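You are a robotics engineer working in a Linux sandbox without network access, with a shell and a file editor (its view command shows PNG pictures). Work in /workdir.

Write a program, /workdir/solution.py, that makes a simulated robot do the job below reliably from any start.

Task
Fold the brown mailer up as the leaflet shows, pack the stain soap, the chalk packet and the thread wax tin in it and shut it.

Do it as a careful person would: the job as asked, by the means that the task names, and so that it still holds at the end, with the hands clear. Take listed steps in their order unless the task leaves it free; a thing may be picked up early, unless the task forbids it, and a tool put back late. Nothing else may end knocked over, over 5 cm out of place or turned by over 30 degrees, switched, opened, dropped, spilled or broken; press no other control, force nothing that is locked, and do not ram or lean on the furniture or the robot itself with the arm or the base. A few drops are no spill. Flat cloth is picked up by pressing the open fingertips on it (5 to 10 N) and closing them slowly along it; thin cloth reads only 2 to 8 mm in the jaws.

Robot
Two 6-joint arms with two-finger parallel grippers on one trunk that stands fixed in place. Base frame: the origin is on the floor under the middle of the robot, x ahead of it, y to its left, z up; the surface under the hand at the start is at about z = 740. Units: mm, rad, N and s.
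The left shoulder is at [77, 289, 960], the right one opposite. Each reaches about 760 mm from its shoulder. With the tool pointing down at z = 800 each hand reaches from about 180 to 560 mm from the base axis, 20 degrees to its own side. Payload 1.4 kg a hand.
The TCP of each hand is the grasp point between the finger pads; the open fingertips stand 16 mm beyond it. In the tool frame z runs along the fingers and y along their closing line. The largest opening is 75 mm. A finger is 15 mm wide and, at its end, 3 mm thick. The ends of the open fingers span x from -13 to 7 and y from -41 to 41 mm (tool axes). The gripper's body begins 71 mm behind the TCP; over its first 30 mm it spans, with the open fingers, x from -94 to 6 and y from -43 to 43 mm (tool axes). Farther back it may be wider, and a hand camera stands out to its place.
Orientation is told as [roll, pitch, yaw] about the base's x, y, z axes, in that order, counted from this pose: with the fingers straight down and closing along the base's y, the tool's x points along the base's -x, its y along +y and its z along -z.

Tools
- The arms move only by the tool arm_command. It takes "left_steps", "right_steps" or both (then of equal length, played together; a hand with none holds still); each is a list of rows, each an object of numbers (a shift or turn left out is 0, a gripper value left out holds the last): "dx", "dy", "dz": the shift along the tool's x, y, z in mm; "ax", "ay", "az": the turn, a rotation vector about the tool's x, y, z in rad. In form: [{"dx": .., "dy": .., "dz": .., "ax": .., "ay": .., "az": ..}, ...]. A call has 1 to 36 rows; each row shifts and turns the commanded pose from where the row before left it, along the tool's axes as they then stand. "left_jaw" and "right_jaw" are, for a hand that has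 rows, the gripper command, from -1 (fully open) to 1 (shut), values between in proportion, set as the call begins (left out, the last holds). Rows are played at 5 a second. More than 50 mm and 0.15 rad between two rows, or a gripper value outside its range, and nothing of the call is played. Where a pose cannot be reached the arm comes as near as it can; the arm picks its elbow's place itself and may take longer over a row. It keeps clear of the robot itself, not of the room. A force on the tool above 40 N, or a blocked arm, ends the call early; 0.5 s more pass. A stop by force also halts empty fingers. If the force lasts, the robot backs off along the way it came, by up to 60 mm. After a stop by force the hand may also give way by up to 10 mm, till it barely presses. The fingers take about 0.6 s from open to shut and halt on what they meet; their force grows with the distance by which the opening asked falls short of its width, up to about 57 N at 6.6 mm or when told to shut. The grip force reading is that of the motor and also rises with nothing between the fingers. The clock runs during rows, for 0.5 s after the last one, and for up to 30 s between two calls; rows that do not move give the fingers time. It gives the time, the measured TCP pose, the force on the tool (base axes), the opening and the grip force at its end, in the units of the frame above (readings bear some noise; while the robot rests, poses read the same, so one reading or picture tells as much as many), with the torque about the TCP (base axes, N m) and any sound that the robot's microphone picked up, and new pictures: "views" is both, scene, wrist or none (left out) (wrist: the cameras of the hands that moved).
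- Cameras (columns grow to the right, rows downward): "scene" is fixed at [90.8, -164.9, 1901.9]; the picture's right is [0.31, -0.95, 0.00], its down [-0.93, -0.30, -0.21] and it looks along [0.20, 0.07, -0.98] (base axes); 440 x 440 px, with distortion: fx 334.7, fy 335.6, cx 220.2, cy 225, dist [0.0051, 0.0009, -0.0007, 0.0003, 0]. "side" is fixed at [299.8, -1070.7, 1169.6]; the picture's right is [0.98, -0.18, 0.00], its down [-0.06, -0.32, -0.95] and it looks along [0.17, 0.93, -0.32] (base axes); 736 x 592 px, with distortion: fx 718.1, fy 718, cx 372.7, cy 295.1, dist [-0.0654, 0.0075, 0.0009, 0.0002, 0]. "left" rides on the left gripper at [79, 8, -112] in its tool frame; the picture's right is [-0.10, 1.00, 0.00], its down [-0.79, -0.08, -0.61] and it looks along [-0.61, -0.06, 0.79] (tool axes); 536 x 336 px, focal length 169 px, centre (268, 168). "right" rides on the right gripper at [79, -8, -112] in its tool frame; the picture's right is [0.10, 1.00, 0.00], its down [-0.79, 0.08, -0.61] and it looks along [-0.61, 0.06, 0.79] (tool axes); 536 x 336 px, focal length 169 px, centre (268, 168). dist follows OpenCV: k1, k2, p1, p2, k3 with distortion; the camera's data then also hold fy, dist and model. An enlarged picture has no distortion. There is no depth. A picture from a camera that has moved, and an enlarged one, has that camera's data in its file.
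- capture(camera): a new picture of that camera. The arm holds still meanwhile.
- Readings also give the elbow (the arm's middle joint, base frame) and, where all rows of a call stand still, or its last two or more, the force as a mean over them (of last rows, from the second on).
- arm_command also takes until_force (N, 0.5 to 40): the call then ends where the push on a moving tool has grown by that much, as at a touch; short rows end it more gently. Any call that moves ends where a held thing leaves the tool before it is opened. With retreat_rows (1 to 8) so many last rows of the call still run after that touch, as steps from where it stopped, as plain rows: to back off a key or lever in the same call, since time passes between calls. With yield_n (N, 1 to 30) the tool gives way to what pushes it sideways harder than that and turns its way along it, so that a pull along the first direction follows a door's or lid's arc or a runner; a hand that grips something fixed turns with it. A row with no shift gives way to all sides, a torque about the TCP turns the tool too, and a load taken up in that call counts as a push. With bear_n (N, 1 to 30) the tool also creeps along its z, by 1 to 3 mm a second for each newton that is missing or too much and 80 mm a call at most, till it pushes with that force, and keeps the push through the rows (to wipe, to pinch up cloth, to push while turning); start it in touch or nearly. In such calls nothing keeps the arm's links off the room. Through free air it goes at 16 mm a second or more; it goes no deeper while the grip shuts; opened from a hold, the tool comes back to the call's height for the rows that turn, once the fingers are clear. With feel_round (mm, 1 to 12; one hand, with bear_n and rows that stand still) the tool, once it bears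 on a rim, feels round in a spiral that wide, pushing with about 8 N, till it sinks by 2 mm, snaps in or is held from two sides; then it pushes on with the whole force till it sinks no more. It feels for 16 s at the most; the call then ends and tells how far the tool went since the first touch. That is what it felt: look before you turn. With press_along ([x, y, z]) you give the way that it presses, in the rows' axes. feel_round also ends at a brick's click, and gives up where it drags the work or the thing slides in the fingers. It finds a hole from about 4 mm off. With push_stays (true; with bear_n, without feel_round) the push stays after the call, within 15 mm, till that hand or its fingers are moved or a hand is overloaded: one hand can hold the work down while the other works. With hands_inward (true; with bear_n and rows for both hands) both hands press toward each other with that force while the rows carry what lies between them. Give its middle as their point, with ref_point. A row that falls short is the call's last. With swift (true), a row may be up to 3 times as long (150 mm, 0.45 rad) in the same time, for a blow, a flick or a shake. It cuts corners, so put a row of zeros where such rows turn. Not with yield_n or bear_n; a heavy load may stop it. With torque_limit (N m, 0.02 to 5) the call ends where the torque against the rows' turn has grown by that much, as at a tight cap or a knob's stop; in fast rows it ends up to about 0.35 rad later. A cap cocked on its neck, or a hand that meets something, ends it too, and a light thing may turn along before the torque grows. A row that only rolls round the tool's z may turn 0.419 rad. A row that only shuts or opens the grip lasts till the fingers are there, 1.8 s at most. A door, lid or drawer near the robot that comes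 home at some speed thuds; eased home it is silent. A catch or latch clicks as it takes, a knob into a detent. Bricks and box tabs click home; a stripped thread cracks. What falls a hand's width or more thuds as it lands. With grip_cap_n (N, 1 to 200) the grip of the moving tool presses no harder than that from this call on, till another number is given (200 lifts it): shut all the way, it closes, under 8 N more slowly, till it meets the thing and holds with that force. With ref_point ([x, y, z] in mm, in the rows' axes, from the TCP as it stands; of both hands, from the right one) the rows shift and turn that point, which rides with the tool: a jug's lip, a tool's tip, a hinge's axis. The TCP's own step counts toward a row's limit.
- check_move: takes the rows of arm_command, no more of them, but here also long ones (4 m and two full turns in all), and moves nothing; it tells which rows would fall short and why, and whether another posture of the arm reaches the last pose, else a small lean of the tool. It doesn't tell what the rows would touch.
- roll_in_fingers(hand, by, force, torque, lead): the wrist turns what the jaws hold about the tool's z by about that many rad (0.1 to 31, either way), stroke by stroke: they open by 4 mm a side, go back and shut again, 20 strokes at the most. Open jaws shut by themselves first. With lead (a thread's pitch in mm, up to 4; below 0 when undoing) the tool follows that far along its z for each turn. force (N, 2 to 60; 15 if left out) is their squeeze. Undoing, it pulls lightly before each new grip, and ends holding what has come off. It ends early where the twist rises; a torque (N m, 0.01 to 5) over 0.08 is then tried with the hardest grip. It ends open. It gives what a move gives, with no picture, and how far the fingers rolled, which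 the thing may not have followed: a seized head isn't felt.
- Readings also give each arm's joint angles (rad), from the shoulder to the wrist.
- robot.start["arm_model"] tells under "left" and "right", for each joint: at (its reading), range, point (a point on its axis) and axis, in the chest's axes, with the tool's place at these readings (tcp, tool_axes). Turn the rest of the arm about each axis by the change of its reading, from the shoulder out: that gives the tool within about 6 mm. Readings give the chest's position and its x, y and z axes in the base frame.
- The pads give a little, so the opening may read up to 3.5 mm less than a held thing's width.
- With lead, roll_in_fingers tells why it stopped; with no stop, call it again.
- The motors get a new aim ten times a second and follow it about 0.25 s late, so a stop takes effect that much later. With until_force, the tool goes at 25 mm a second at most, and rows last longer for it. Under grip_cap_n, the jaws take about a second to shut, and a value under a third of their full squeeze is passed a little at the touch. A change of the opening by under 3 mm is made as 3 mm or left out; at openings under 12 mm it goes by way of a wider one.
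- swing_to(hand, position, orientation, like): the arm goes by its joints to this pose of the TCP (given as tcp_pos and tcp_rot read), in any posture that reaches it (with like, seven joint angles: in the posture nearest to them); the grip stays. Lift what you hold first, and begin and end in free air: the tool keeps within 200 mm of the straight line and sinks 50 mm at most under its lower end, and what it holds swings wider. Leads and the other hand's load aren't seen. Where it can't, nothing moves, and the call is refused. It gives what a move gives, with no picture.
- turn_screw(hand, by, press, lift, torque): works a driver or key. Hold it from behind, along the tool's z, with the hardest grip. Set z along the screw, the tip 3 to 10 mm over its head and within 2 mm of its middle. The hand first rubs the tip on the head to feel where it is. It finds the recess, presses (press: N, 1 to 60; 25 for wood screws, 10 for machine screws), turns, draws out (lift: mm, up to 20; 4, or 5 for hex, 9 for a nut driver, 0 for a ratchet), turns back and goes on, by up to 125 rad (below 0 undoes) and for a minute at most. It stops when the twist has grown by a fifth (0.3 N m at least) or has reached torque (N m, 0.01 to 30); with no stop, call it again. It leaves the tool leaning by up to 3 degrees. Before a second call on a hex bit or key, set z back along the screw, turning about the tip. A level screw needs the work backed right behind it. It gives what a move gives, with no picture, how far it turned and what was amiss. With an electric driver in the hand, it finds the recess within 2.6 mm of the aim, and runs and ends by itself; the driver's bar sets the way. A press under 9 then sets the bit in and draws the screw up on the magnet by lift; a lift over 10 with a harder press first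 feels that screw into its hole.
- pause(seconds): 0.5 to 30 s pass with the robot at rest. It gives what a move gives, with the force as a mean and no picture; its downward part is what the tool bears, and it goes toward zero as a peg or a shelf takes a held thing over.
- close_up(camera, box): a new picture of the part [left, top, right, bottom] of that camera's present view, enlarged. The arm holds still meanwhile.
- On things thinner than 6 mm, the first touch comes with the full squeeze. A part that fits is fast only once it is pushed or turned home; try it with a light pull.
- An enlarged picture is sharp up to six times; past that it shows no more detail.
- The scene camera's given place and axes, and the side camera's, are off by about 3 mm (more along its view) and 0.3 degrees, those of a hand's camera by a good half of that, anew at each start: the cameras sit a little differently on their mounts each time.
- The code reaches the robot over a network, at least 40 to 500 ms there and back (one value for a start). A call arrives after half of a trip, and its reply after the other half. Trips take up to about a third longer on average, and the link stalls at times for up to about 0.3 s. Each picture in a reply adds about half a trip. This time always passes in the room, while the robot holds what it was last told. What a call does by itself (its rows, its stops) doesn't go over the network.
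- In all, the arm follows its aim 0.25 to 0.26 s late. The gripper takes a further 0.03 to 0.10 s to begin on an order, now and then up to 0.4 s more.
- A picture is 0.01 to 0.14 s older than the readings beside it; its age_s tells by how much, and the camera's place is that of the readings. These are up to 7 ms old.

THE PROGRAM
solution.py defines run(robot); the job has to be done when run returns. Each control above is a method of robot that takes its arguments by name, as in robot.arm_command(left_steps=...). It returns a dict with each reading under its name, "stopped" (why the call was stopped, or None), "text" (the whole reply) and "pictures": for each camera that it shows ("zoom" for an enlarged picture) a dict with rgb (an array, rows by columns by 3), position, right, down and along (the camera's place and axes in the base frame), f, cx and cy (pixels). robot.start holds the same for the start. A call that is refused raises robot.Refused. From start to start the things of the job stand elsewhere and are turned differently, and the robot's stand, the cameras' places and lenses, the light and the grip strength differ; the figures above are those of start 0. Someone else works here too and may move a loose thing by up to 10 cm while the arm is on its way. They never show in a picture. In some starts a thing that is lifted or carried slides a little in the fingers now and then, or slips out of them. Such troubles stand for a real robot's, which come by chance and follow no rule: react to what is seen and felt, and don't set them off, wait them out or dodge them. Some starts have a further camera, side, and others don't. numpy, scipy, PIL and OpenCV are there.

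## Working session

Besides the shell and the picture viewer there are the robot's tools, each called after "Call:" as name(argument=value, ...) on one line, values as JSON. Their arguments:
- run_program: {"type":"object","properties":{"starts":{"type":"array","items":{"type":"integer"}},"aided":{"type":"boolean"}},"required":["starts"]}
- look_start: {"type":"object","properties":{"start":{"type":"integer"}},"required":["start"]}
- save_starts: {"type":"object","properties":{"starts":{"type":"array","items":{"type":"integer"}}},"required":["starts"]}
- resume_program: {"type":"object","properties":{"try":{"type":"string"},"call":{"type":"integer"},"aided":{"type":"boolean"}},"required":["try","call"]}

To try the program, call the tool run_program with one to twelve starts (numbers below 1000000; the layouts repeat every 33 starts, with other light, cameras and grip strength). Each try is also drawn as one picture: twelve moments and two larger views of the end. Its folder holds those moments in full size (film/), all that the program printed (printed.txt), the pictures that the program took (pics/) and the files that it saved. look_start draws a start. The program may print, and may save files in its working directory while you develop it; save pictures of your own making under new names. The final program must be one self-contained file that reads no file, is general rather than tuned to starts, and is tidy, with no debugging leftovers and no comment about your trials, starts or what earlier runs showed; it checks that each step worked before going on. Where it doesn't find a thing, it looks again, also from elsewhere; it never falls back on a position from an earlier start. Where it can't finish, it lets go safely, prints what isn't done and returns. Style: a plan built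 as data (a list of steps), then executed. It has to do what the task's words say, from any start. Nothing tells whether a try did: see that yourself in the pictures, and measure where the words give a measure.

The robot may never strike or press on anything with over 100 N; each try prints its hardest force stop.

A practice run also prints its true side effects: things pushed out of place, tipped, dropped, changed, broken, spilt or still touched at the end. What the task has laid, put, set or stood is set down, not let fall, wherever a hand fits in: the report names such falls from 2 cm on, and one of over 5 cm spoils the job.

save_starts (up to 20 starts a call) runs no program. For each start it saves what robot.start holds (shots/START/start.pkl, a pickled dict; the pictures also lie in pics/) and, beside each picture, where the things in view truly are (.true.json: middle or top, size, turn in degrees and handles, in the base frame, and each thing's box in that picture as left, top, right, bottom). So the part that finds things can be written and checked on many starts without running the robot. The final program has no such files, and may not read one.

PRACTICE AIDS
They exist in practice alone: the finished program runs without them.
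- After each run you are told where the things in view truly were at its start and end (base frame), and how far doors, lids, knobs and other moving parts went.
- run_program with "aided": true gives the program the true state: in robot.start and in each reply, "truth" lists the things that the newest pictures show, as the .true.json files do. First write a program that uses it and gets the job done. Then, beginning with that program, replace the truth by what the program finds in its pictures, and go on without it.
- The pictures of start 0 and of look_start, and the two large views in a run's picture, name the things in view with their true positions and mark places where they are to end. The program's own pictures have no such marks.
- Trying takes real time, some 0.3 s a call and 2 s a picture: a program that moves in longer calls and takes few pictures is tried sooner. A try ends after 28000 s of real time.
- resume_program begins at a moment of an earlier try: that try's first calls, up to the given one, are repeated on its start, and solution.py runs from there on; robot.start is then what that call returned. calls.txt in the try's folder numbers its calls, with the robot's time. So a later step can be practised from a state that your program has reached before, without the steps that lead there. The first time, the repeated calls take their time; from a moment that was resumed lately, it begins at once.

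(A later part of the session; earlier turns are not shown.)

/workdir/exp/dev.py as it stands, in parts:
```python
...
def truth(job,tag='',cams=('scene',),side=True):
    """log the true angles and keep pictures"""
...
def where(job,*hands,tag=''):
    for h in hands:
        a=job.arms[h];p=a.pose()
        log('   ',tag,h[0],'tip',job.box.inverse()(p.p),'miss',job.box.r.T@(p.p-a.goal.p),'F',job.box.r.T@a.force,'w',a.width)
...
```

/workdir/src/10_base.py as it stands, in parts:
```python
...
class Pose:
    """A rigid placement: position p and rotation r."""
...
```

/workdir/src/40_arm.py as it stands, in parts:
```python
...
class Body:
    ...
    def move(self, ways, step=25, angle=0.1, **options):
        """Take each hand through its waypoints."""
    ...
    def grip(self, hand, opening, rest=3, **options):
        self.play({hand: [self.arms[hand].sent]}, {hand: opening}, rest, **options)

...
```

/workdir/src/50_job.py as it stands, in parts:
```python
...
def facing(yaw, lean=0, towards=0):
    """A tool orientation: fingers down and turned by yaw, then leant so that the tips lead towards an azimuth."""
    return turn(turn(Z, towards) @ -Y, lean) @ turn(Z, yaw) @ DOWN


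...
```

```bash
cd /workdir && ls -la . src exp runs && cat src/10_base.py src/20_mailer.py
```

```text
.:
total 80
drwxr-xr-x  9 agent agent  4096 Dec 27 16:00 .
drwxr-xr-x 22 root  root   4096 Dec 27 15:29 ..
-rwxr-xr-x  1 agent agent   567 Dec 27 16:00 build.py
drwxr-xr-x  2 agent agent  4096 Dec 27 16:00 exp
-rwxr-xr-x  1 agent agent   295 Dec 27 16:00 last.sh
-rw-r--r--  1 agent agent   769 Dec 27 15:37 mont.py
drwxr-xr-x  2 agent agent  4096 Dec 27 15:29 pics
drwxr-xr-x  9 agent agent  4096 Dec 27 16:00 runs
drwxr-xr-x 22 agent agent  4096 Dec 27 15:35 shots
-rw-r--r--  1 agent agent 30345 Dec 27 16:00 solution.py
drwxr-xr-x  2 agent agent  4096 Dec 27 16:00 src
drwxr-xr-x  3 agent agent  4096 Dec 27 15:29 start0
drwxr-xr-x  2 agent agent  4096 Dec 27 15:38 v

exp:
total 40
drwxr-xr-x 2 agent agent 4096 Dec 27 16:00 .
drwxr-xr-x 9 agent agent 4096 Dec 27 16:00 ..
-rw-r--r-- 1 agent agent 4217 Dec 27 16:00 dev.py
-rw-r--r-- 1 agent agent 1284 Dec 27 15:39 e1.py
-rw-r--r-- 1 agent agent 1091 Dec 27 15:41 e2.py
-rw-r--r-- 1 agent agent  703 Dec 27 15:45 e3.py
-rw-r--r-- 1 agent agent 1378 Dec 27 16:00 e4.py
-rw-r--r-- 1 agent agent 3539 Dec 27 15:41 lib0.py
-rw-r--r-- 1 agent agent 3282 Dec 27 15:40 vis0.py

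runs:
total 36
drwxr-xr-x 9 agent agent 4096 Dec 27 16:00 .
drwxr-xr-x 9 agent agent 4096 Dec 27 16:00 ..
drwxr-xr-x 4 agent agent 4096 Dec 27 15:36 002_start0
drwxr-xr-x 4 agent agent 4096 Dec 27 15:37 003_start6
drwxr-xr-x 4 agent agent 4096 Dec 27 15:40 004_start11
drwxr-xr-x 4 agent agent 4096 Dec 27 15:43 005_start11
drwxr-xr-x 4 agent agent 4096 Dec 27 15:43 005_start16
drwxr-xr-x 4 agent agent 4096 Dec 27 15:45 006_start0
drwxr-xr-x 4 agent agent 4096 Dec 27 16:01 007_start11

src:
total 40
drwxr-xr-x 2 agent agent  4096 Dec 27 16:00 .
drwxr-xr-x 9 agent agent  4096 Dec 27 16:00 ..
-rw-r--r-- 1 agent agent  1888 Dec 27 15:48 10_base.py
-rw-r--r-- 1 agent agent  3658 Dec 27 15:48 20_mailer.py
-rw-r--r-- 1 agent agent  5657 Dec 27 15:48 30_vision.py
-rw-r--r-- 1 agent agent 11271 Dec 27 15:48 40_arm.py
-rw-r--r-- 1 agent agent  2264 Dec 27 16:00 50_job.py
import cv2
import numpy as np
from scipy.optimize import least_squares

TABLE = 740.0
HANDS = ("left", "right")
X, Y, Z = np.eye(3)


class Failed(Exception):
    """A step could not be done."""


# ---------------------------------------------------------------- geometry

def vec(*v):
    return np.array(v, float)


def unit(v):
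    return np.asarray(v, float) / np.linalg.norm(v)


def rot(v):
    """Rotation matrix of a rotation vector."""
    return cv2.Rodrigues(np.asarray(v, float))[0]


def rotvec(m):
    v = vec(m[2, 1] - m[1, 2], m[0, 2] - m[2, 0], m[1, 0] - m[0, 1]) / 2
    s, c = np.linalg.norm(v), (np.trace(m) - 1) / 2
    if c < -0.99:
        return cv2.Rodrigues(m)[0].ravel()
    return v if s < 1e-9 else v / s * np.arctan2(s, c)


def turn(axis, degrees):
    return rot(np.asarray(axis, float) * np.radians(degrees))


def wrap(degrees):
    return (degrees + 180) % 360 - 180


class Pose:
    """A rigid placement: position p and rotation r."""

    def __init__(self, p=(0, 0, 0), r=np.eye(3)):
        self.p, self.r = np.array(p, float), np.array(r, float)

    def __mul__(self, other):
        return Pose(self.p + self.r @ other.p, self.r @ other.r)

    def __call__(self, points):
        return np.asarray(points, float) @ self.r.T + self.p

    def inverse(self):
        return Pose(-self.r.T @ self.p, self.r.T)

    def shifted(self, by):
        return Pose(self.p + by, self.r)

    def nudged(self, twist):
        return Pose(self.p + twist[:3], rot(twist[3:]) @ self.r)

    def twist_to(self, other):
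        return np.r_[other.p - self.p, rotvec(other.r @ self.r.T)]

    @property
    def yaw(self):
        return np.degrees(np.arctan2(self.r[1, 0], self.r[0, 0]))


def hinge(point, axis, degrees):
    r = turn(axis, degrees)
    return Pose(point - r @ point, r)


def on_table(x, y, yaw):
    return Pose((x, y, TABLE), turn(Z, yaw))


# ---------------------------------------------------------------- the mailer
# Its frame lies on the table under the middle of the floor panel: x runs to
# the right side wall, y to the back wall. Outlines are those of the flat blank.

CARD = 3.0


def _mirrored(outline):
    return [(-x, y) for x, y in outline[::-1]]


def _panels():
    """name -> (parent, point on the crease, axis of folding up, outline)"""
    front = [(0, -119.6), (5.5, -121), (9.7, -125.3), (11, -130.5), (100.2, -130.5), (100.2, -61.5)]
    tuck = [(87.4, 250), (87.4, 291.5), (85.8, 299.6), (80.6, 307), (73.8, 311.4), (65.7, 313)]
    ear = [(100.2, 64.9), (153.5, 64.9), (157.4, 68.7), (157.4, 112.7), (132, 126.5), (100.2, 128.3)]
    panels = {
        "floor": (None, None, None, [(103.3, -61.5), (103.3, 61.5), (-103.3, 61.5), (-103.3, -61.5)]),
        "front": ("floor", (0, -61.5), -X, front + _mirrored(front[1:])),
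        "back": ("floor", (0, 61.5), X, [(100.2, 61.5), (100.2, 130.6), (-100.2, 130.6), (-100.2, 61.5)]),
        "lid": ("back", (0, 130.6), X, [(92.6, 130.6), (92.6, 250), (-92.6, 250), (-92.6, 130.6)]),
        "tuck": ("lid", (0, 250), X, tuck + _mirrored(tuck)),
    }
    sided = {
        "front ear": ("front", 100, [(x, -y) for x, y in ear[::-1]]),
        "back ear": ("back", 100, ear),
        "wing": ("lid", 92.3, [(92.6, 133.7), (101, 134.8), (111, 138.3), (121, 145), (133, 157),
                               (143, 169.4), (151.9, 183.8), (151.9, 222.4), (92.6, 243.8)]),
        "outer": ("floor", 103.3, [(103.3, -62.8), (172.4, -62.8), (172.4, 62.8), (103.3, 62.8)]),
        "top": ("{} outer", 172.4, [(172.4, -59), (179.2, -58.8), (179.2, 58.8), (172.4, 59)]),
        "inner": ("{} top", 179.2, [(179.2, -58.8), (246, -55.7), (246, -44.3), (249, -42), (249, -22.5),
                                    (246, -20.2), (246, 20.2), (249, 22.5), (249, 42), (246, 44.3),
                                    (246, 55.7), (179.2, 58.8)]),
    }
    for side, sign in (("left", -1), ("right", 1)):
        for name, (parent, x, outline) in sided.items():
            panels[f"{side} {name}"] = (parent.format(side), (sign * x, 0), -sign * Y,
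                                        outline if sign > 0 else _mirrored(outline))
    return panels


PANELS = _panels()


def panel_poses(base, angles):
    """Where each panel's part of the flat blank lies with the creases at these angles."""
    poses = {"floor": base}
    for name, (parent, point, axis, _) in PANELS.items():
        if parent:
            poses[name] = poses[parent] * hinge(vec(*point, CARD / 2), axis, angles.get(name, 0))
    return poses


def rim_samples(outline, spacing):
    """Points along a counter-clockwise outline, with their outward normals."""
    points, normals = [], []
    for a, b in zip(outline, outline[1:] + outline[:1]):
        a, b = vec(*a, 0), vec(*b, 0)
        length = np.linalg.norm(b - a)
        if length > 6:
            n = max(1, int(length / spacing))
            along = (b - a) / length
            points += [a + along * (1.5 + (length - 3) * (i + 0.5) / n) for i in range(n)]
            normals += [np.cross(along, Z)] * n
    return np.array(points).reshape(-1, 3), np.array(normals).reshape(-1, 3)


def _blank_rim():
    polygons = [np.array(p[3], np.float32) for p in PANELS.values()]
    samples = [rim_samples(p[3], 4) for p in PANELS.values()]
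    points, normals = (np.concatenate(s) for s in zip(*samples))
    free = [all(cv2.pointPolygonTest(g, tuple(p[:2]), False) < 0 for g in polygons)
            for p in points + 5 * normals]
    return points[free] + CARD * Z, normals[free]


BLANK_RIM = _blank_rim()
```

```bash
cd /workdir && cat src/30_vision.py src/40_arm.py
```

```text
# ---------------------------------------------------------------- pictures

class View:
    """A picture with its camera."""

    def __init__(self, picture, pose=None):
        self.rgb = picture["rgb"]
        self.focal = vec(picture["f"], picture.get("fy", picture["f"]))
        self.centre = vec(picture["cx"], picture["cy"]) - 0.5
        self.dist = picture.get("dist")
        u, _, v = np.linalg.svd(np.array([picture[k] for k in ("right", "down", "along")], float).T)
        self.pose = pose or Pose(picture["position"], u @ v)
        self.smooth = cv2.GaussianBlur(self.rgb.astype(np.float32), (0, 0), 0.7)

    def project(self, points, pose=None):
        d = (pose or self.pose).inverse()(points)
        xy = d[..., :2] / np.maximum(d[..., 2:], 1)
        if self.dist is not None:
            k1, k2, p1, p2, k3 = self.dist
            x, y = xy[..., 0], xy[..., 1]
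            r2 = np.minimum(x * x + y * y, 2)
            k = 1 + k1 * r2 + k2 * r2 ** 2 + k3 * r2 ** 3
            xy = np.stack([x * k + 2 * p1 * x * y + p2 * (r2 + 2 * x * x),
                           y * k + p1 * (r2 + 2 * y * y) + 2 * p2 * x * y], -1)
        return xy * self.focal + self.centre

    def inside(self, uv, margin=4):
        h, w = self.rgb.shape[:2]
        return ((uv > margin) & (uv < vec(w, h) - 1 - margin)).all(-1)

    def sample(self, uv, image=None):
        uv = uv.astype(np.float32)
        return cv2.remap(self.smooth if image is None else image, uv[..., 0], uv[..., 1], cv2.INTER_LINEAR)


def chroma(rgb):
    """Log ratios of red and of blue to green."""
    logs = np.log(rgb + 4.0)
    return logs[..., 0] - logs[..., 1], logs[..., 2] - logs[..., 1]


def is_card(rgb):
    red, blue = chroma(rgb)
    return (red > -0.03) & (red < 0.36) & (blue < -0.12) & (blue > -0.6) & (rgb[..., 1] > 28)


def is_cloth(rgb):
    red, blue = chroma(rgb)
    return (red < -0.25) & (blue < -0.1) & (red < blue)


class TableMap:
    """A picture laid out on a level plane; rows run along x and columns along y."""

    def __init__(self, view, height, cell, low=(60, -760), high=(1000, 760)):
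        self.cell, self.low = cell, vec(*low)
        xs, ys = np.meshgrid(*(np.arange(a, b, cell) for a, b in zip(low, high)), indexing="ij")
        self.points = np.stack([xs, ys, np.full_like(xs, height)], -1).astype(float)
        uv = view.project(self.points)
        self.rgb, self.seen = view.sample(uv), view.inside(uv, 1)

    def cells(self, points):
        """(column, row) of points."""
        return ((np.asarray(points)[..., :2] - self.low) / self.cell)[..., ::-1]


def search_blank(view):
    """The rough pose of the flat blank, and the share of it that is seen as card."""
    plan = TableMap(view, TABLE + CARD, 5.0)
    card = is_card(plan.rgb) & plan.seen
    evidence = np.pad(card - 1.0 * (is_cloth(plan.rgb) & plan.seen), 75).astype(np.float32)
    best = (-np.inf, None, 0)
    for yaw in range(0, 360, 4):
        shape = np.zeros((151, 151), np.uint8)
        for panel in PANELS.values():
            corners = np.array(panel[3]) @ turn(Z, yaw)[:2, :2].T / plan.cell + 75
            cv2.fillPoly(shape, [np.round(corners[:, ::-1] * 16).astype(np.int32)], 1, shift=4)
        template = 2.0 * shape - cv2.dilate(shape, np.ones((9, 9), np.uint8))
        _, score, _, (col, row) = cv2.minMaxLoc(cv2.matchTemplate(evidence, template.astype(np.float32), cv2.TM_CCORR))
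        if score > best[0]:
            share = (evidence[row:row + 151, col:col + 151][shape > 0] > 0).mean()
            best = (score, on_table(*plan.points[row, col, :2], yaw), share)
    return best[1:]


def image_normals(view, points, normals, tangents):
    uv = view.project(points)
    t = view.project(points + tangents) - uv
    n = np.stack([-t[:, 1], t[:, 0]], 1) / (np.linalg.norm(t, axis=1)[:, None] + 1e-9)
    return uv, n * np.sign(((view.project(points + normals) - uv) * n).sum(1))[:, None]


def peak_offsets(strength, steps):
    """Place and height of each row's peak."""
    i = np.clip(strength.argmax(1), 1, strength.shape[1] - 2)
    a, b, c = (strength[np.arange(len(i)), i + k] for k in (-1, 0, 1))
    return steps[i] + (steps[1] - steps[0]) * np.clip(0.5 * (a - c) / np.minimum(a - 2 * b + c, -1e-3), -1, 1), b


def fit_to_blank(view, blank, reach, spread=(15, 0.1)):
    """Move the view's camera till the flat blank's rim lies on its picture.

    Returns the number of rim points that agree and the information matrix of the camera's pose.
    """
    points, normals = blank(BLANK_RIM[0]), BLANK_RIM[1] @ blank.r.T
    start, scale = view.pose, np.repeat(spread, 3)
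    for span in [r for r in (25, 18, 12, 8, 5, 3, 2, 2) if r <= reach]:
        uv, n = image_normals(view, points, normals, np.cross(normals, Z))
        steps = np.arange(-span - 3, span + 3.01, 0.5)
        profile = view.sample(uv[:, None] + steps[None, :, None] * n[:, None])
        border = is_card(profile[:, :-12]) & is_cloth(profile[:, 12:])
        offset, height = peak_offsets((profile[:, 5:-7, 0] - profile[:, 7:-5, 0]) * border, steps[6:-6])
        ok = (height > 5) & view.inside(uv) & (view.pose.inverse()(points)[:, 2] > 20)
        found = (uv + offset[:, None] * n)[ok]

        def misses(twist):
            pose = view.pose.nudged(twist)
            return np.r_[((view.project(points[ok], pose) - found) * n[ok]).sum(1), start.twist_to(pose) / scale]

        fit = least_squares(misses, np.zeros(6), loss="cauchy", f_scale=max(0.4, span / 5),
                            x_scale=np.repeat((300, 1), 3))
        view.pose = view.pose.nudged(fit.x)
    return int((np.abs(fit.fun[:-6]) < 0.6).sum()), fit.jac.T @ fit.jac


# ---------------------------------------------------------------- the arms

TIP = Pose((0, 0, 16))
DOWN = np.diag([-1.0, 1.0, -1.0])
JOINTS = [0, 1, 3, 4, 5, 6]


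class Arm:
    """One arm's kinematics, its calibration and what it was last told.

    Poses are those of the point between the fingertips.
    """

    PLAY = np.radians([0.23, 0.07, 0.03, 0.05, 0.09, 0.07])
    SAG = np.radians([0, 0.04, 0.05, 0.6, 1.05, 0])
    # joint zeros, base shift, base tilt, camera shift, camera turn, extra sag
    SPREAD = np.r_[0.02, 0.02, 0.02, 0.04, 0.04, 0.04, 12, 8, 5, 0.01, 0.025, [1.7] * 3, [0.004] * 3, 0.001, 0.005]

    def __init__(self, name, start):
        self.name = name
        model = start["arm_model"][name]
        self.zero = np.array(model["at"])[JOINTS]
        self.low, self.high = np.array(model["range"])[JOINTS].T
        chest = Pose(start["chest position"], np.array(start["chest axes"]).T)
        self.points = chest(np.array(model["point"])[JOINTS])
        self.axes = np.array([unit(chest.r @ a) for a in np.array(model["axis"])[JOINTS]])
        u, _, v = np.linalg.svd(np.array(model["tool_axes"]).T)
        self.home = chest * Pose(model["tcp"], u @ v) * TIP
        self.errors = np.zeros(len(self.SPREAD))
        self.sightings = []
        self.read(start)
        self.mount = self.nominal(self.q).inverse() * View(start["pictures"][name]).pose
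        self.aim, self.sent = self.q.copy(), self.q.copy()
        self.way, self.trim = np.zeros(6), np.zeros(6)
        self.goal = self.pose()

    def read(self, reply):
        self.q = np.array(reply[self.name + "_joint angles"])[JOINTS]
        self.width = reply[self.name + "_grip_width"]
        self.force = np.array(reply[self.name + "_wrist_force"])

    def chain(self, q):
        """The tip's pose, and the joints' points and axes."""
        p, r, points, axes = np.zeros(3), np.eye(3), [], []
        for point, axis, angle in zip(self.points, self.axes, q - self.zero):
            o, a = p + r @ point, r @ axis
            step = rot(a * angle)
            p, r = o + step @ (p - o), step @ r
            points.append(o)
            axes.append(a)
        return Pose(p, r) * self.home, np.array(points), np.array(axes)

    def nominal(self, q):
        return self.chain(q)[0]

    def weight(self, q):
        """The torque of the arm's own weight on each joint."""
        tip, points, axes = self.chain(q)
        masses = np.array([(points[1] + points[2]) / 2, (points[2] + points[3]) / 2, points[4], tip((-40, 0, -126))])
        carried = np.array([[0, 0, 0, 0], [1.2, 1, 0.7, 0.8], [0, 1, 0.7, 0.8], [0, 0, 0.7, 0.8],
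                            [0, 0, 0, 0.8], [0, 0, 0, 0.8]])
        levers = carried @ masses - carried.sum(1)[:, None] * points
        return -0.00981 * (levers[:, 1] * axes[:, 0] - levers[:, 0] * axes[:, 1])

    def true(self, q, play=0, errors=None, weight=None):
        """Where the tip really is at these readings."""
        e = self.errors if errors is None else errors
        weight = self.weight(q) if weight is None else weight
        sag = (self.SAG + vec(0, e[17], 0, e[18], 0, 0)) * weight
        tip = self.nominal(q + e[:6] + sag - self.PLAY * play)
        tilt = rot(vec(e[9], e[10], 0))
        return Pose(self.points[0] + e[6:9] + tilt @ (tip.p - self.points[0]), tilt @ tip.r)

    def play(self):
        return np.clip((self.sent - self.q) / vec(0.004, 0.01, 0.01, 0.01, 0.01, 0.01), -1, 1)

    def pose(self):
        return self.true(self.q, self.play())

    def lens(self, errors=None):
        e = self.errors if errors is None else errors
        return self.mount.nudged(e[11:17])

    def jacobian(self, q):
        tip, points, axes = self.chain(q)
        return np.vstack([np.cross(axes, tip.p - points).T, axes.T])

    def solve(self, pose, q, margin=0.07):
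        """The readings near q at which the tip is at this pose, or None."""
        for _ in range(25):
            miss = self.true(q).twist_to(pose)
            if np.abs(miss[:3]).max() < 0.05 and np.abs(miss[3:]).max() < 3e-4:
                return q if (q > self.low + margin).all() and (q < self.high - margin).all() and q[2] > 0.5 else None
            step = np.linalg.lstsq(self.jacobian(q), miss, rcond=None)[0]
            q = q + step * min(1, 0.4 / np.abs(step).max())
        return None

    def drag(self, q):
        """By how much each joint trails its command for friction."""
        return np.radians([0.25, np.clip(0.175 * self.weight(q)[1] - 0.3, 0.5, 2), 0.9, 0.8, 0.85, 0.85])

    def command(self):
        """The joint command that brings the arm to rest at its aim."""
        return self.aim + self.drag(self.aim) * self.way + self.trim + np.radians([0, -0.4, -0.1, -0.2, 0, 0])

    def learn(self, lens, information):
        """Refit the calibration with one more measured pose of the hand's camera."""
        spread = 0.3 * np.linalg.inv(information) + np.diag(np.repeat((0.5, 0.0015), 3) ** 2)
        self.sightings.append((self.q, self.play(), self.weight(self.q), lens,
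                               np.linalg.cholesky(np.linalg.inv(spread)).T))

        def misses(scaled):
            e = scaled * self.SPREAD
            return np.concatenate([scaled] + [w @ (self.true(q, play, e, weight) * self.lens(e)).twist_to(seen)
                                              for q, play, weight, seen, w in self.sightings])

        fit = least_squares(misses, self.errors / self.SPREAD, loss="soft_l1", f_scale=2, max_nfev=12)
        self.errors = fit.x * self.SPREAD
        self.goal = self.true(self.aim)


def between(start, waypoints, step, angle):
    """Poses from start through the waypoints, at most step mm and angle rad apart."""
    poses = []
    for goal in waypoints:
        twist = start.twist_to(goal)
        n = max(1, int(np.ceil(max(np.linalg.norm(twist[:3]) / step, np.linalg.norm(twist[3:]) / angle) - 1e-6)))
        poses += [start.nudged(twist * (i + 1) / n) for i in range(n)]
        start = goal
    return poses


class Body:
    """Moves the two arms and takes pictures."""

    def __init__(self, robot):
        self.robot, self.reply = robot, robot.start
        self.arms = {h: Arm(h, robot.start) for h in HANDS}
        self.scene = View(robot.start["pictures"]["scene"])
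        self.overhead = self.scene.pose

    def take(self, reply):
        self.reply = reply
        for arm in self.arms.values():
            arm.read(reply)

    def play(self, commands, jaws=None, rest=0, **options):
        """Send joint commands, one list for each hand that moves, as rows."""
        n = max(len(c) for c in commands.values()) + rest
        tracks = {h: [self.arms[h].nominal(q) * TIP.inverse() for q in [self.arms[h].sent] + c + c[-1:] * (n - len(c))]
                  for h, c in commands.items()}
        rows = {h: [] for h in commands}
        for i in range(n):
            parts = max(len(between(t[i], [t[i + 1]], 48, 0.145)) for t in tracks.values())
            for h, t in tracks.items():
                poses = [t[i].nudged(t[i].twist_to(t[i + 1]) * k / parts) for k in range(parts + 1)]
                for a, b in zip(poses, poses[1:]):
                    step = a.inverse() * b
                    rows[h].append(dict(zip(("dx", "dy", "dz", "ax", "ay", "az"),
                                            np.r_[step.p, rotvec(step.r)].tolist())))
        for h, opening in (jaws or {}).items():
            options[h + "_jaw"] = float(np.clip(1 - opening / 37.5, -1, 1))
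        for i in range(0, max(map(len, rows.values())), 36):
            self.take(self.robot.arm_command(**{h + "_steps": r[i:i + 36] for h, r in rows.items()}, **options))
            if self.reply["stopped"] or any("as far as" in key for key in self.reply):
                for h in commands:
                    arm = self.arms[h]
                    arm.sent, arm.aim, arm.way = arm.q.copy(), arm.q.copy(), np.zeros(6)
                    arm.goal = arm.pose()
                raise Failed(f"the arm was stopped: {self.reply['stopped'] or [k + str(v) for k, v in self.reply.items() if 'as far as' in k]}")
        for h, c in commands.items():
            self.arms[h].sent = c[-1]

    def move(self, ways, step=25, angle=0.1, **options):
        """Take each hand through its waypoints."""
        plans = {}
        for h, waypoints in ways.items():
            arm = self.arms[h]
            poses, q, plans[h] = between(arm.goal, waypoints, step, angle), arm.aim, []
            for pose in poses:
                q = arm.solve(pose, q)
                if q is None:
                    raise Failed(f"the {h} hand cannot reach {pose.p.round()}")
                plans[h].append(q)
        commands = {h: [] for h in ways}
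        for h, plan in plans.items():
            arm = self.arms[h]
            for q in plan:
                arm.way = np.clip(arm.way + (q - arm.aim) / 0.004, -1, 1)
                arm.trim = arm.trim * np.exp(-np.abs(q - arm.aim).max() / 0.3)
                arm.aim = q
                commands[h].append(arm.command())
            arm.goal = ways[h][-1]
        self.play(commands, **options)

    def settle(self, hands, within=1.2, tries=4):
        """Correct the commands of free hands till their tips are at their goals."""
        for _ in range(tries):
            commands = {}
            for h in hands:
                arm = self.arms[h]
                miss = arm.pose().twist_to(arm.goal)
                if np.linalg.norm(miss[:3]) > within:
                    lag = np.linalg.solve(arm.jacobian(arm.q), miss)
                    drag = arm.drag(arm.aim)
                    tension = np.clip((arm.sent - arm.q - (arm.command() - arm.aim - drag * arm.way - arm.trim)) / drag, -1, 1)
                    active = np.abs(lag) > 0.0012
                    back = active & (lag * arm.way < 0)
                    arm.way = np.where(active, np.sign(lag) * np.where(back, 0.8, np.maximum(np.abs(arm.way), 0.8)), arm.way)
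                    arm.trim = np.where(back, 0, arm.trim + active * lag)
                    commands[h] = [arm.command()]
            if not commands:
                return
            self.play(commands)

    def grip(self, hand, opening, rest=3, **options):
        self.play({hand: [self.arms[hand].sent]}, {hand: opening}, rest, **options)

    def wrist_view(self, hand):
        arm = self.arms[hand]
        self.seen = self.robot.capture(camera=hand)
        return View(self.seen["pictures"][hand], arm.pose() * arm.lens())

    def scene_view(self, middle=None, size=0):
        """The whole overhead picture, or an enlarged square of that size in mm round a point."""
        if middle is None:
            self.seen = self.robot.capture(camera="scene")
            return View(self.seen["pictures"]["scene"], self.overhead)
        side = min(self.scene.rgb.shape[:2])
        half = int(np.clip(size / 2 * self.scene.focal[0] / self.scene.pose.inverse()(middle)[2], side / 12, side / 2))
        u, v = np.clip(self.scene.project(middle), half, np.array(self.scene.rgb.shape[1::-1]) - half).astype(int).tolist()
        self.seen = self.robot.close_up(camera="scene", box=[u - half, v - half, u + half, v + half])
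        return View(self.seen["pictures"]["zoom"], self.overhead)
```

```bash
cd /workdir && cat src/50_job.py exp/dev.py exp/e4.py build.py last.sh mont.py
```

```text
# ---------------------------------------------------------------- the job

def facing(yaw, lean=0, towards=0):
    """A tool orientation: fingers down and turned by yaw, then leant so that the tips lead towards an azimuth."""
    return turn(turn(Z, towards) @ -Y, lean) @ turn(Z, yaw) @ DOWN


def own(hand):
    return 1 if hand == "left" else -1


class Job:
    def __init__(self, robot):
        self.body = Body(robot)
        self.arms = self.body.arms
        self.box = None

    def park(self):
        self.body.move({h: [Pose((250, 400 * own(h), 950), facing(0))] for h in HANDS}, step=40, angle=0.13)

    def find_blank(self):
        rough, share = search_blank(self.body.scene_view())
        view = self.body.scene_view(rough((0, 90, 0)), 640)
        given = view.pose
        fit_to_blank(view, rough, 12)
        seen = given * view.pose.inverse() * rough
        middle = seen((0, 60, 0))
        middle = given.p + (middle - given.p) * (TABLE - given.p[2]) / (middle[2] - given.p[2])
        self.box = on_table(*(middle - turn(Z, seen.yaw) @ vec(0, 60, 0))[:2], seen.yaw)
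        view.pose = given
        agree, _ = fit_to_blank(view, self.box, 5, (4, 0.005))
        self.body.overhead = view.pose

    def calibrate(self):
        views = [(330, 200, 900, 0, 10, -30), (360, 120, 830, -70, 10, -60), (300, 90, 850, -120, 25, -90),
                 (400, 60, 820, 20, 35, 0), (380, 0, 830, -40, 35, -100), (280, 60, 820, 40, 5, 0),
                 (380, 180, 810, -20, 25, -120)]
        for h in HANDS:
            s, arm = own(h), self.arms[h]
            for x, y, z, yaw, lean, towards in views:
                self.body.move({h: [Pose((x, s * y, z), facing(s * yaw, lean, s * towards))]}, step=40, angle=0.13, rest=2)
                view = self.body.wrist_view(h)
                guess = view.pose
                agree, information = fit_to_blank(view, self.box, 25 if len(arm.sightings) < 3 else 12)
                log(h, agree, guess.twist_to(view.pose) * [1, 1, 1, 57, 57, 57])
                if agree > 50:
                    arm.learn(view.pose, information)
            log(h, arm.errors * np.where(arm.SPREAD < 1, 57.3, 1))
            self.body.move({h: [Pose((250, 400 * s, 950), facing(0))]}, step=40, angle=0.13)

# ---- development harness
import pickle, copy, base64, zlib, traceback
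np.set_printoptions(precision=1, suppress=True, linewidth=220)
_LOG=[]; _SNAP=[]
def log(*a):
    open('log.txt','a').write(' '.join(f'{x:.1f}' if isinstance(x,(float,np.floating)) else str(x) for x in a)+'\n')
class Counted:
    def __init__(s,robot,n=0): s._r=robot; s.n=n; s.start=robot.start; s.Refused=robot.Refused
    def __getattr__(s,k):
        f=getattr(s._r,k)
        def g(**kw):
            r=f(**kw); s.n+=1
            extra=[f'{k}: {v}' for k,v in r.items() if not any(w in k for w in ('tcp','force','torque','grip_','joint','elbow','chest','time','text','stopped','truth','pictures'))]
            if extra and k!='check_move': log('   note',s.n,extra)
            return r
        return g
SHORT=lambda n:n.replace('brown mailer ','').replace('left ','L').replace('right ','R').replace(' wall','').replace('wall ','').replace('lid wing','wing').replace('front ear','fe').replace('back ear','be').replace(' flap','')
ORDER='front back Lfe Rfe Lbe Rbe Louter Ltop Linner Router Rtop Rinner lid Lwing Rwing tuck'.split()
def truth(job,tag='',cams=('scene',),side=True):
    """log the true angles and keep pictures"""
    b=job.body; T={}
    for cam in cams:
        if cam=='scene': b.scene_view(job.box((0,30,40)),520); r=b.seen
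        else: r=b.robot.capture(camera=cam)
        for t in r.get('truth',[]): T[t['name']]=t
        _SNAP.append((tag,list(r['pictures'].values())[0]['rgb']))
    if side and 'side' in job.sidecam:
        v=View(job.sidecam['side']);m=job.box((0,20,70));u=v.project(m);k=230*v.focal[0]/v.pose.inverse()(m)[2]
        H,W=v.rgb.shape[:2];k=min(k,H/1.6-1);u=np.clip(u,[k,k*.8],[W-k,H-k*.8])
        r=b.robot.close_up(camera='side',box=[int(u[0]-k),int(u[1]-k*.8),int(u[0]+k),int(u[1]+k*.8)])
        for t in r.get('truth',[]): T[t['name']]=t
        _SNAP.append((tag,r['pictures']['zoom']['rgb']))
    for i,(t,im) in enumerate(_SNAP):
        if im is not None: cv2.imwrite(f's{i:03d}_{t.replace(" ","_")}.jpg',im[:,:,::-1]); _SNAP[i]=(t,None)
    A={SHORT(n):t['now'] for n,t in T.items() if 'now' in t}
    m=T.get('brown mailer')
    log(f'[{b.robot.n}] {tag}:',' '.join(f'{k}={A[k]:.0f}' for k in ORDER if k in A and abs(A[k])>.5),'| ?',','.join(k for k in ORDER if k not in A),'|',m and (m['centre'],m['yaw'],m['tilt']))
    return A
def where(job,*hands,tag=''):
    for h in hands:
        a=job.arms[h];p=a.pose()
        log('   ',tag,h[0],'tip',job.box.inverse()(p.p),'miss',job.box.r.T@(p.p-a.goal.p),'F',job.box.r.T@a.force,'w',a.width)
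def checkpoint(job,name):
    r=job.body.robot; job.body.robot=None; seen,rep=job.body.seen,job.body.reply; job.body.seen=job.body.reply=None
    def enc(o):
        if isinstance(o,(Job,Body,Arm,Pose,View)) or type(o).__module__==Job.__module__ and hasattr(o,'__dict__'): return ('@obj',type(o).__name__,enc(o.__dict__))
        if isinstance(o,dict): return {k:enc(v) for k,v in o.items()}
        if isinstance(o,(list,tuple)): return type(o)(enc(v) for v in o)
        if isinstance(o,np.ndarray) and o.ndim==3 and o.size>1e5: return ('@zeros',o.shape,str(o.dtype))
        return o
    pickle.dump((r.n,enc(job)),open(f'ck_{name}.pkl','wb')); job.body.robot=r; job.body.seen,job.body.reply=seen,rep
    log(f'checkpoint {name} at call {r.n}')
def restore(robot):
    def dec(o):
        if isinstance(o,tuple) and len(o)==3 and isinstance(o[0],str) and o[0]=='@obj':
            c=globals()[o[1]];x=c.__new__(c);x.__dict__.update(dec(o[2]));return x
        if isinstance(o,tuple) and len(o)==3 and isinstance(o[0],str) and o[0]=='@zeros': return np.zeros(o[1],o[2])
        if isinstance(o,dict): return {k:dec(v) for k,v in o.items()}
        if isinstance(o,(list,tuple)): return type(o)(dec(v) for v in o)
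        return o
    n,e=pickle.loads(zlib.decompress(base64.b64decode(STATE)));job=dec(e);job.body.robot=Counted(robot,n);job.body.seen=None;job.body.reply=robot.start
    return job
def run(robot):
    if STATE: job=restore(robot)
    else:
        job=Job(Counted(robot)); job.sidecam={k:v for k,v in robot.start['pictures'].items() if k=='side'}
    try: experiment(job)
    except Exception: log(traceback.format_exc())
def experiment(job):
    b=job.body
    job.park(); job.find_blank(); log(job.box.p,job.box.yaw); job.calibrate()
    checkpoint(job,'cal')
    def P(x,y,z,yaw,lean=0,tow=0): return Pose(job.box((x,y,z)),facing(yaw,lean,tow))
    b.grip('left',0);b.grip('right',0)
    b.move({'right':[P(60,-10,120,0,25,90),P(60,-10,20,0,25,90)]}); where(job,'right')
    b.settle(['right']); where(job,'right',tag='settled')
    b.move({'right':[P(60,-10,-10,0,25,90)]},step=8); where(job,'right')
    # front wall
    b.move({'left':[P(-60,-150,120,-90,20,0),P(-60,-145,1,-90,20,0)]}); where(job,'left')
    b.settle(['left']); where(job,'left',tag='settled')
    truth(job,'ready')
    b.move({'left':[P(-60,-126,1,-90,20,0)]},step=4); where(job,'left')
    for a in (15,30,60):
        r=64 if a<40 else 55
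        b.move({'left':[P(-60,-61.5-r*np.cos(np.radians(a)),1+r*np.sin(np.radians(a)),-90,20,0)]},step=4); where(job,'left')
        truth(job,f'lift{a}')
    for a in (60,90,120,150):
        arc=[P(-60,-61.5-55*np.cos(t)-4*np.sin(t),1.5+55*np.sin(t)-4*np.cos(t),-90,20+max(0,np.degrees(t)-100)*.5,0) for t in np.radians(np.arange(20,a+1,10))]
        b.move({'left':arc},step=10); where(job,'left')
        truth(job,f'at{a}',side=False)
        b.move({'left':arc[::-1]},step=10)
        truth(job,f'rel{a}',side=False)
    b.robot.pause(seconds=20);truth(job,'later',side=False)
#!/usr/bin/env python3
"""build.py EXPERIMENT [CHECKPOINT.pkl]: assemble a development solution.py"""
import sys,glob,base64,zlib,pickle
src=''.join(open(f).read() for f in sorted(glob.glob('src/[1-8]*.py')))
state=None
if len(sys.argv)>2:
    raw=open(sys.argv[2],'rb').read(); state=base64.b64encode(zlib.compress(raw)).decode()
    print('try',sys.argv[2].split('/')[-2],'call',pickle.loads(raw)[0])
out=src+open('exp/dev.py').read()+f'\nSTATE={state!r}\n'+open(f'exp/{sys.argv[1]}.py').read()
compile(out,'solution.py','exec'); open('solution.py','w').write(out)
#!/bin/bash
# last.sh [cols] [height] [glob]: newest run's log and a montage of its snapshots
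cd /workdir; R=${R:-$(ls -dt runs/*/ | head -1)}; echo $R; cut -c1-260 $R/log.txt | tail -${N:-70}
F=$(ls $R/${3:-s*}.jpg 2>/dev/null); [ -n "$F" ] && python3 mont.py v/a.png ${1:-4} ${2:-330} $F
true
import sys,cv2,numpy as np
def mont(files,out,cols=3,h=440,labels=None):
    ims=[]
    for i,f in enumerate(files):
        im=cv2.imread(f) if isinstance(f,str) else f
        im=cv2.resize(im,(int(im.shape[1]*h/im.shape[0]),h),interpolation=cv2.INTER_AREA if im.shape[0]>h else cv2.INTER_CUBIC)
        lab=labels[i] if labels else (f.split('/')[-1][:-4] if isinstance(f,str) else str(i))
        cv2.putText(im,lab,(3,16),0,.55,(0,255,255),1,cv2.LINE_AA)
        ims.append(im)
    rows=[np.hstack(ims[i:i+cols]) for i in range(0,len(ims),cols)]
    W=max(r.shape[1] for r in rows)
    cv2.imwrite(out,np.vstack([np.pad(r,((0,0),(0,W-r.shape[1]),(0,0))) for r in rows]))
if __name__=='__main__':
    mont(sys.argv[4:],sys.argv[1],int(sys.argv[2]),int(sys.argv[3]))
```

```bash
cd /workdir && ls runs/007_start11 runs/007_start11/film start0/pics pics shots/11 shots/11/pics; cat runs/007_start11/log.txt | cut -c1-220 | grep -v taken | tail -40; ls v
```

```text
pics:

runs/007_start11:
calls.txt
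ck_cal.pkl
film
film.png
log.txt
pics
printed.txt
solution.py

runs/007_start11/film:
00_0s.png
01_2s.png
02_9s.png
03_16s.png
04_24s.png
05_29s.png
06_43s.png
07_50s.png
08_56s.png
09_65s.png
10_74s.png
11_74s.png

shots/11:
pics
start.pkl

shots/11/pics:
000_left.json
000_left.png
000_left.true.json
000_right.json
000_right.png
000_right.true.json
000_scene.json
000_scene.png
000_scene.true.json
000_side.json
000_side.png
000_side.true.json

start0/pics:
000_left.json
000_left.png
000_right.json
000_right.png
000_scene.json
000_scene.png
000_side.json
000_side.png
[387.8  22.7 740. ] -90.4
left 254 [11.  -4.2 -0.1  2.6  1.4 -1. ]
left 208 [-1.3 -0.7  2.   0.5 -0.2 -0.1]
left 108 [-0.9  1.7 -0.7  0.1  0.2 -0.1]
left 239 [ 1.5  1.   0.2  0.4  0.2 -0. ]
left 130 [-2.  -2.6  0.4  0.1 -0.1  0.4]
left 175 [-0.7 -0.9 -0.7  0.2  0.1  0.2]
left 144 [-0.5 -0.1 -1.4 -0.1 -0.  -0. ]
left [ 0.8  1.1  0.7  1.7  1.5 -0.5 16.9 -5.2 -0.3  0.  -1.3 -2.3 -1.1  1.2 -0.1  0.1  0.  -0.   0. ]
right 266 [ 6.3 -8.2  5.3  1.1  2.4 -1. ]
right 224 [ 1.  -0.9  0.2 -0.5 -0.2 -0. ]
right 123 [ 0.7 -0.4 -1.3  0.1  0.1 -0. ]
right 249 [ 0.3 -2.4  0.3  0.1 -0.2  0. ]
right 181 [ 1.2 -0.5  1.  -0.2  0.  -0.1]
right 169 [-1.  -0.5 -0.4  0.   0.1  0.1]
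right 160 [ 1.1  0.3 -0.8 -0.1 -0.3 -0.1]
right [-0.6 -0.   0.6  2.1 -2.   0.7 14.3 -6.7 -2.  -0.1 -0.9 -0.6 -1.3 -1.1  0.1  0.1  0.1 -0.  -0.2]
checkpoint cal at call 33
     r tip [ 64.5 -10.3  22.4] miss [ 4.5 -0.3  2.4] F [-0.1  0.8  1.2] w 0.0
    settled r tip [ 61.2 -14.1  17.7] miss [ 1.2 -4.1 -2.3] F [ 2.4 -5.2  1.6] w 0.0
     r tip [ 59.5 -11.4   2.6] miss [-0.5 -1.4 12.6] F [ 2.9 -0.3  9.1] w 0.0
   note 42 ["left hand out of reach, approached as far as the arm can: row 21 (row 21: the arm would meet the robot's body; short by 22.0 mm and 0.0 rad)"]
Traceback (most recent call last):
  File "solution.py", line 638, in run
    try: experiment(job)
         ~~~~~~~~~~^^^^^
  File "solution.py", line 652, in experiment
    b.move({'left':[P(-60,-150,120,-90,20,0),P(-60,-145,1,-90,20,0)]}); where(job,'left')
    ~~~~~~^^^^^^^^^^^^^^^^^^^^^^^^^^^^^^^^^^^^^^^^^^^^^^^^^^^^^^^^^^^^
  File "solution.py", line 480, in move
    self.play(commands, **options)
    ~~~~~~~~~^^^^^^^^^^^^^^^^^^^^^
  File "solution.py", line 456, in play
    raise Failed(f"the arm was stopped: {self.reply['stopped'] or [k + str(v) for k, v in self.reply.items() if 'as far as' in k]}")
<run_path>.Failed: the arm was stopped: ["left hand out of reach, approached as far as the arm canrow 21 (row 21: the arm would meet the robot's body; short by 22.0 mm and 0.0 rad)"]

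a.png
b.png
rect_raw.png
```

View /workdir/start0/pics/000_side.png

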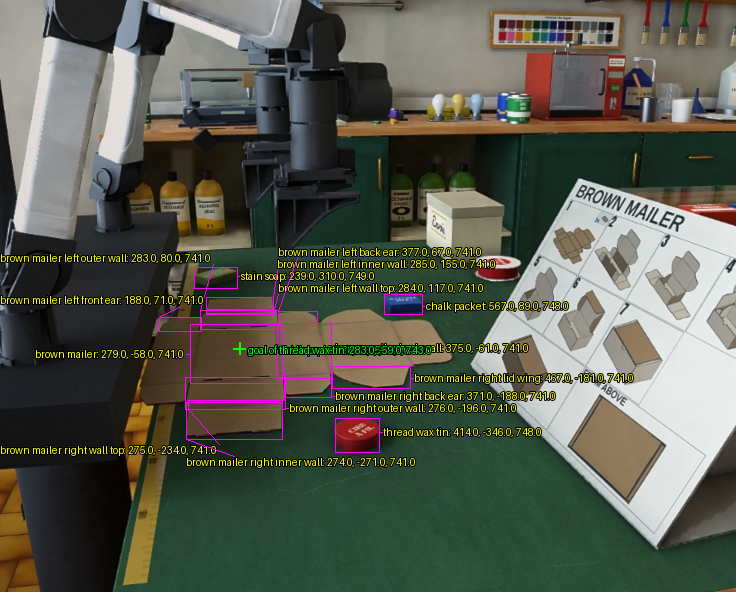

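View /workdir/start0/pics/000_scene.png

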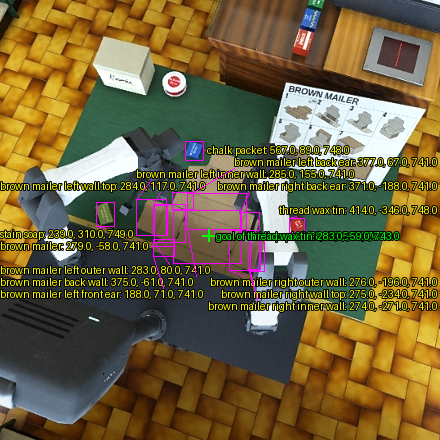

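```bash
cd /workdir && sed -i "s/'time','text','stopped','truth','pictures'/'time','text','stopped','truth','pictures','taken'/" exp/dev.py && cat > exp/e4.py <<'EOF'
def experiment(job):
    b=job.body
    def P(x,y,z,yaw,lean=0,tow=0): return Pose(job.box((x,y,z)),facing(yaw,lean,tow))
    b.grip('left',0);b.grip('right',0)
    b.move({'right':[P(70,0,120,0,25,90),P(70,0,20,0,25,90)]}); where(job,'right')
    b.move({'right':[P(70,0,-10,0,25,90)]},step=8); where(job,'right')
    # front wall
    b.move({'left':[P(-60,-145,120,-90,3,0),P(-60,-145,20,-90,3,0)]}); where(job,'left')
    b.move({'left':[P(-60,-145,-2,-90,3,0)]},step=5); where(job,'left')
    truth(job,'ready')
    b.move({'left':[P(-60,-124,0,-90,3,0)]},step=4); where(job,'left')
    for a in (15,30,60):
        r=62 if a<40 else 55
        b.move({'left':[P(-60,-61.5-r*np.cos(np.radians(a)),1+r*np.sin(np.radians(a)),-90,3,0)]},step=4); where(job,'left')
        truth(job,f'lift{a}')
    for a in (60,90,120,150):
        arc=[P(-60,-61.5-55*np.cos(t)-4*np.sin(t),1.5+55*np.sin(t)-4*np.cos(t),-90,3+max(0,np.degrees(t)-90)*.6,0) for t in np.radians(np.arange(20,a+1,10))]
        b.move({'left':arc},step=10); where(job,'left')
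        truth(job,f'at{a}',side=False)
        b.move({'left':arc[::-1]},step=10)
        truth(job,f'rel{a}',side=False)
    b.robot.pause(seconds=20);truth(job,'later',side=False)
EOF
./build.py e4 runs/007_start11/ck_cal.pkl
```

```text
try 007_start11 call 33
```

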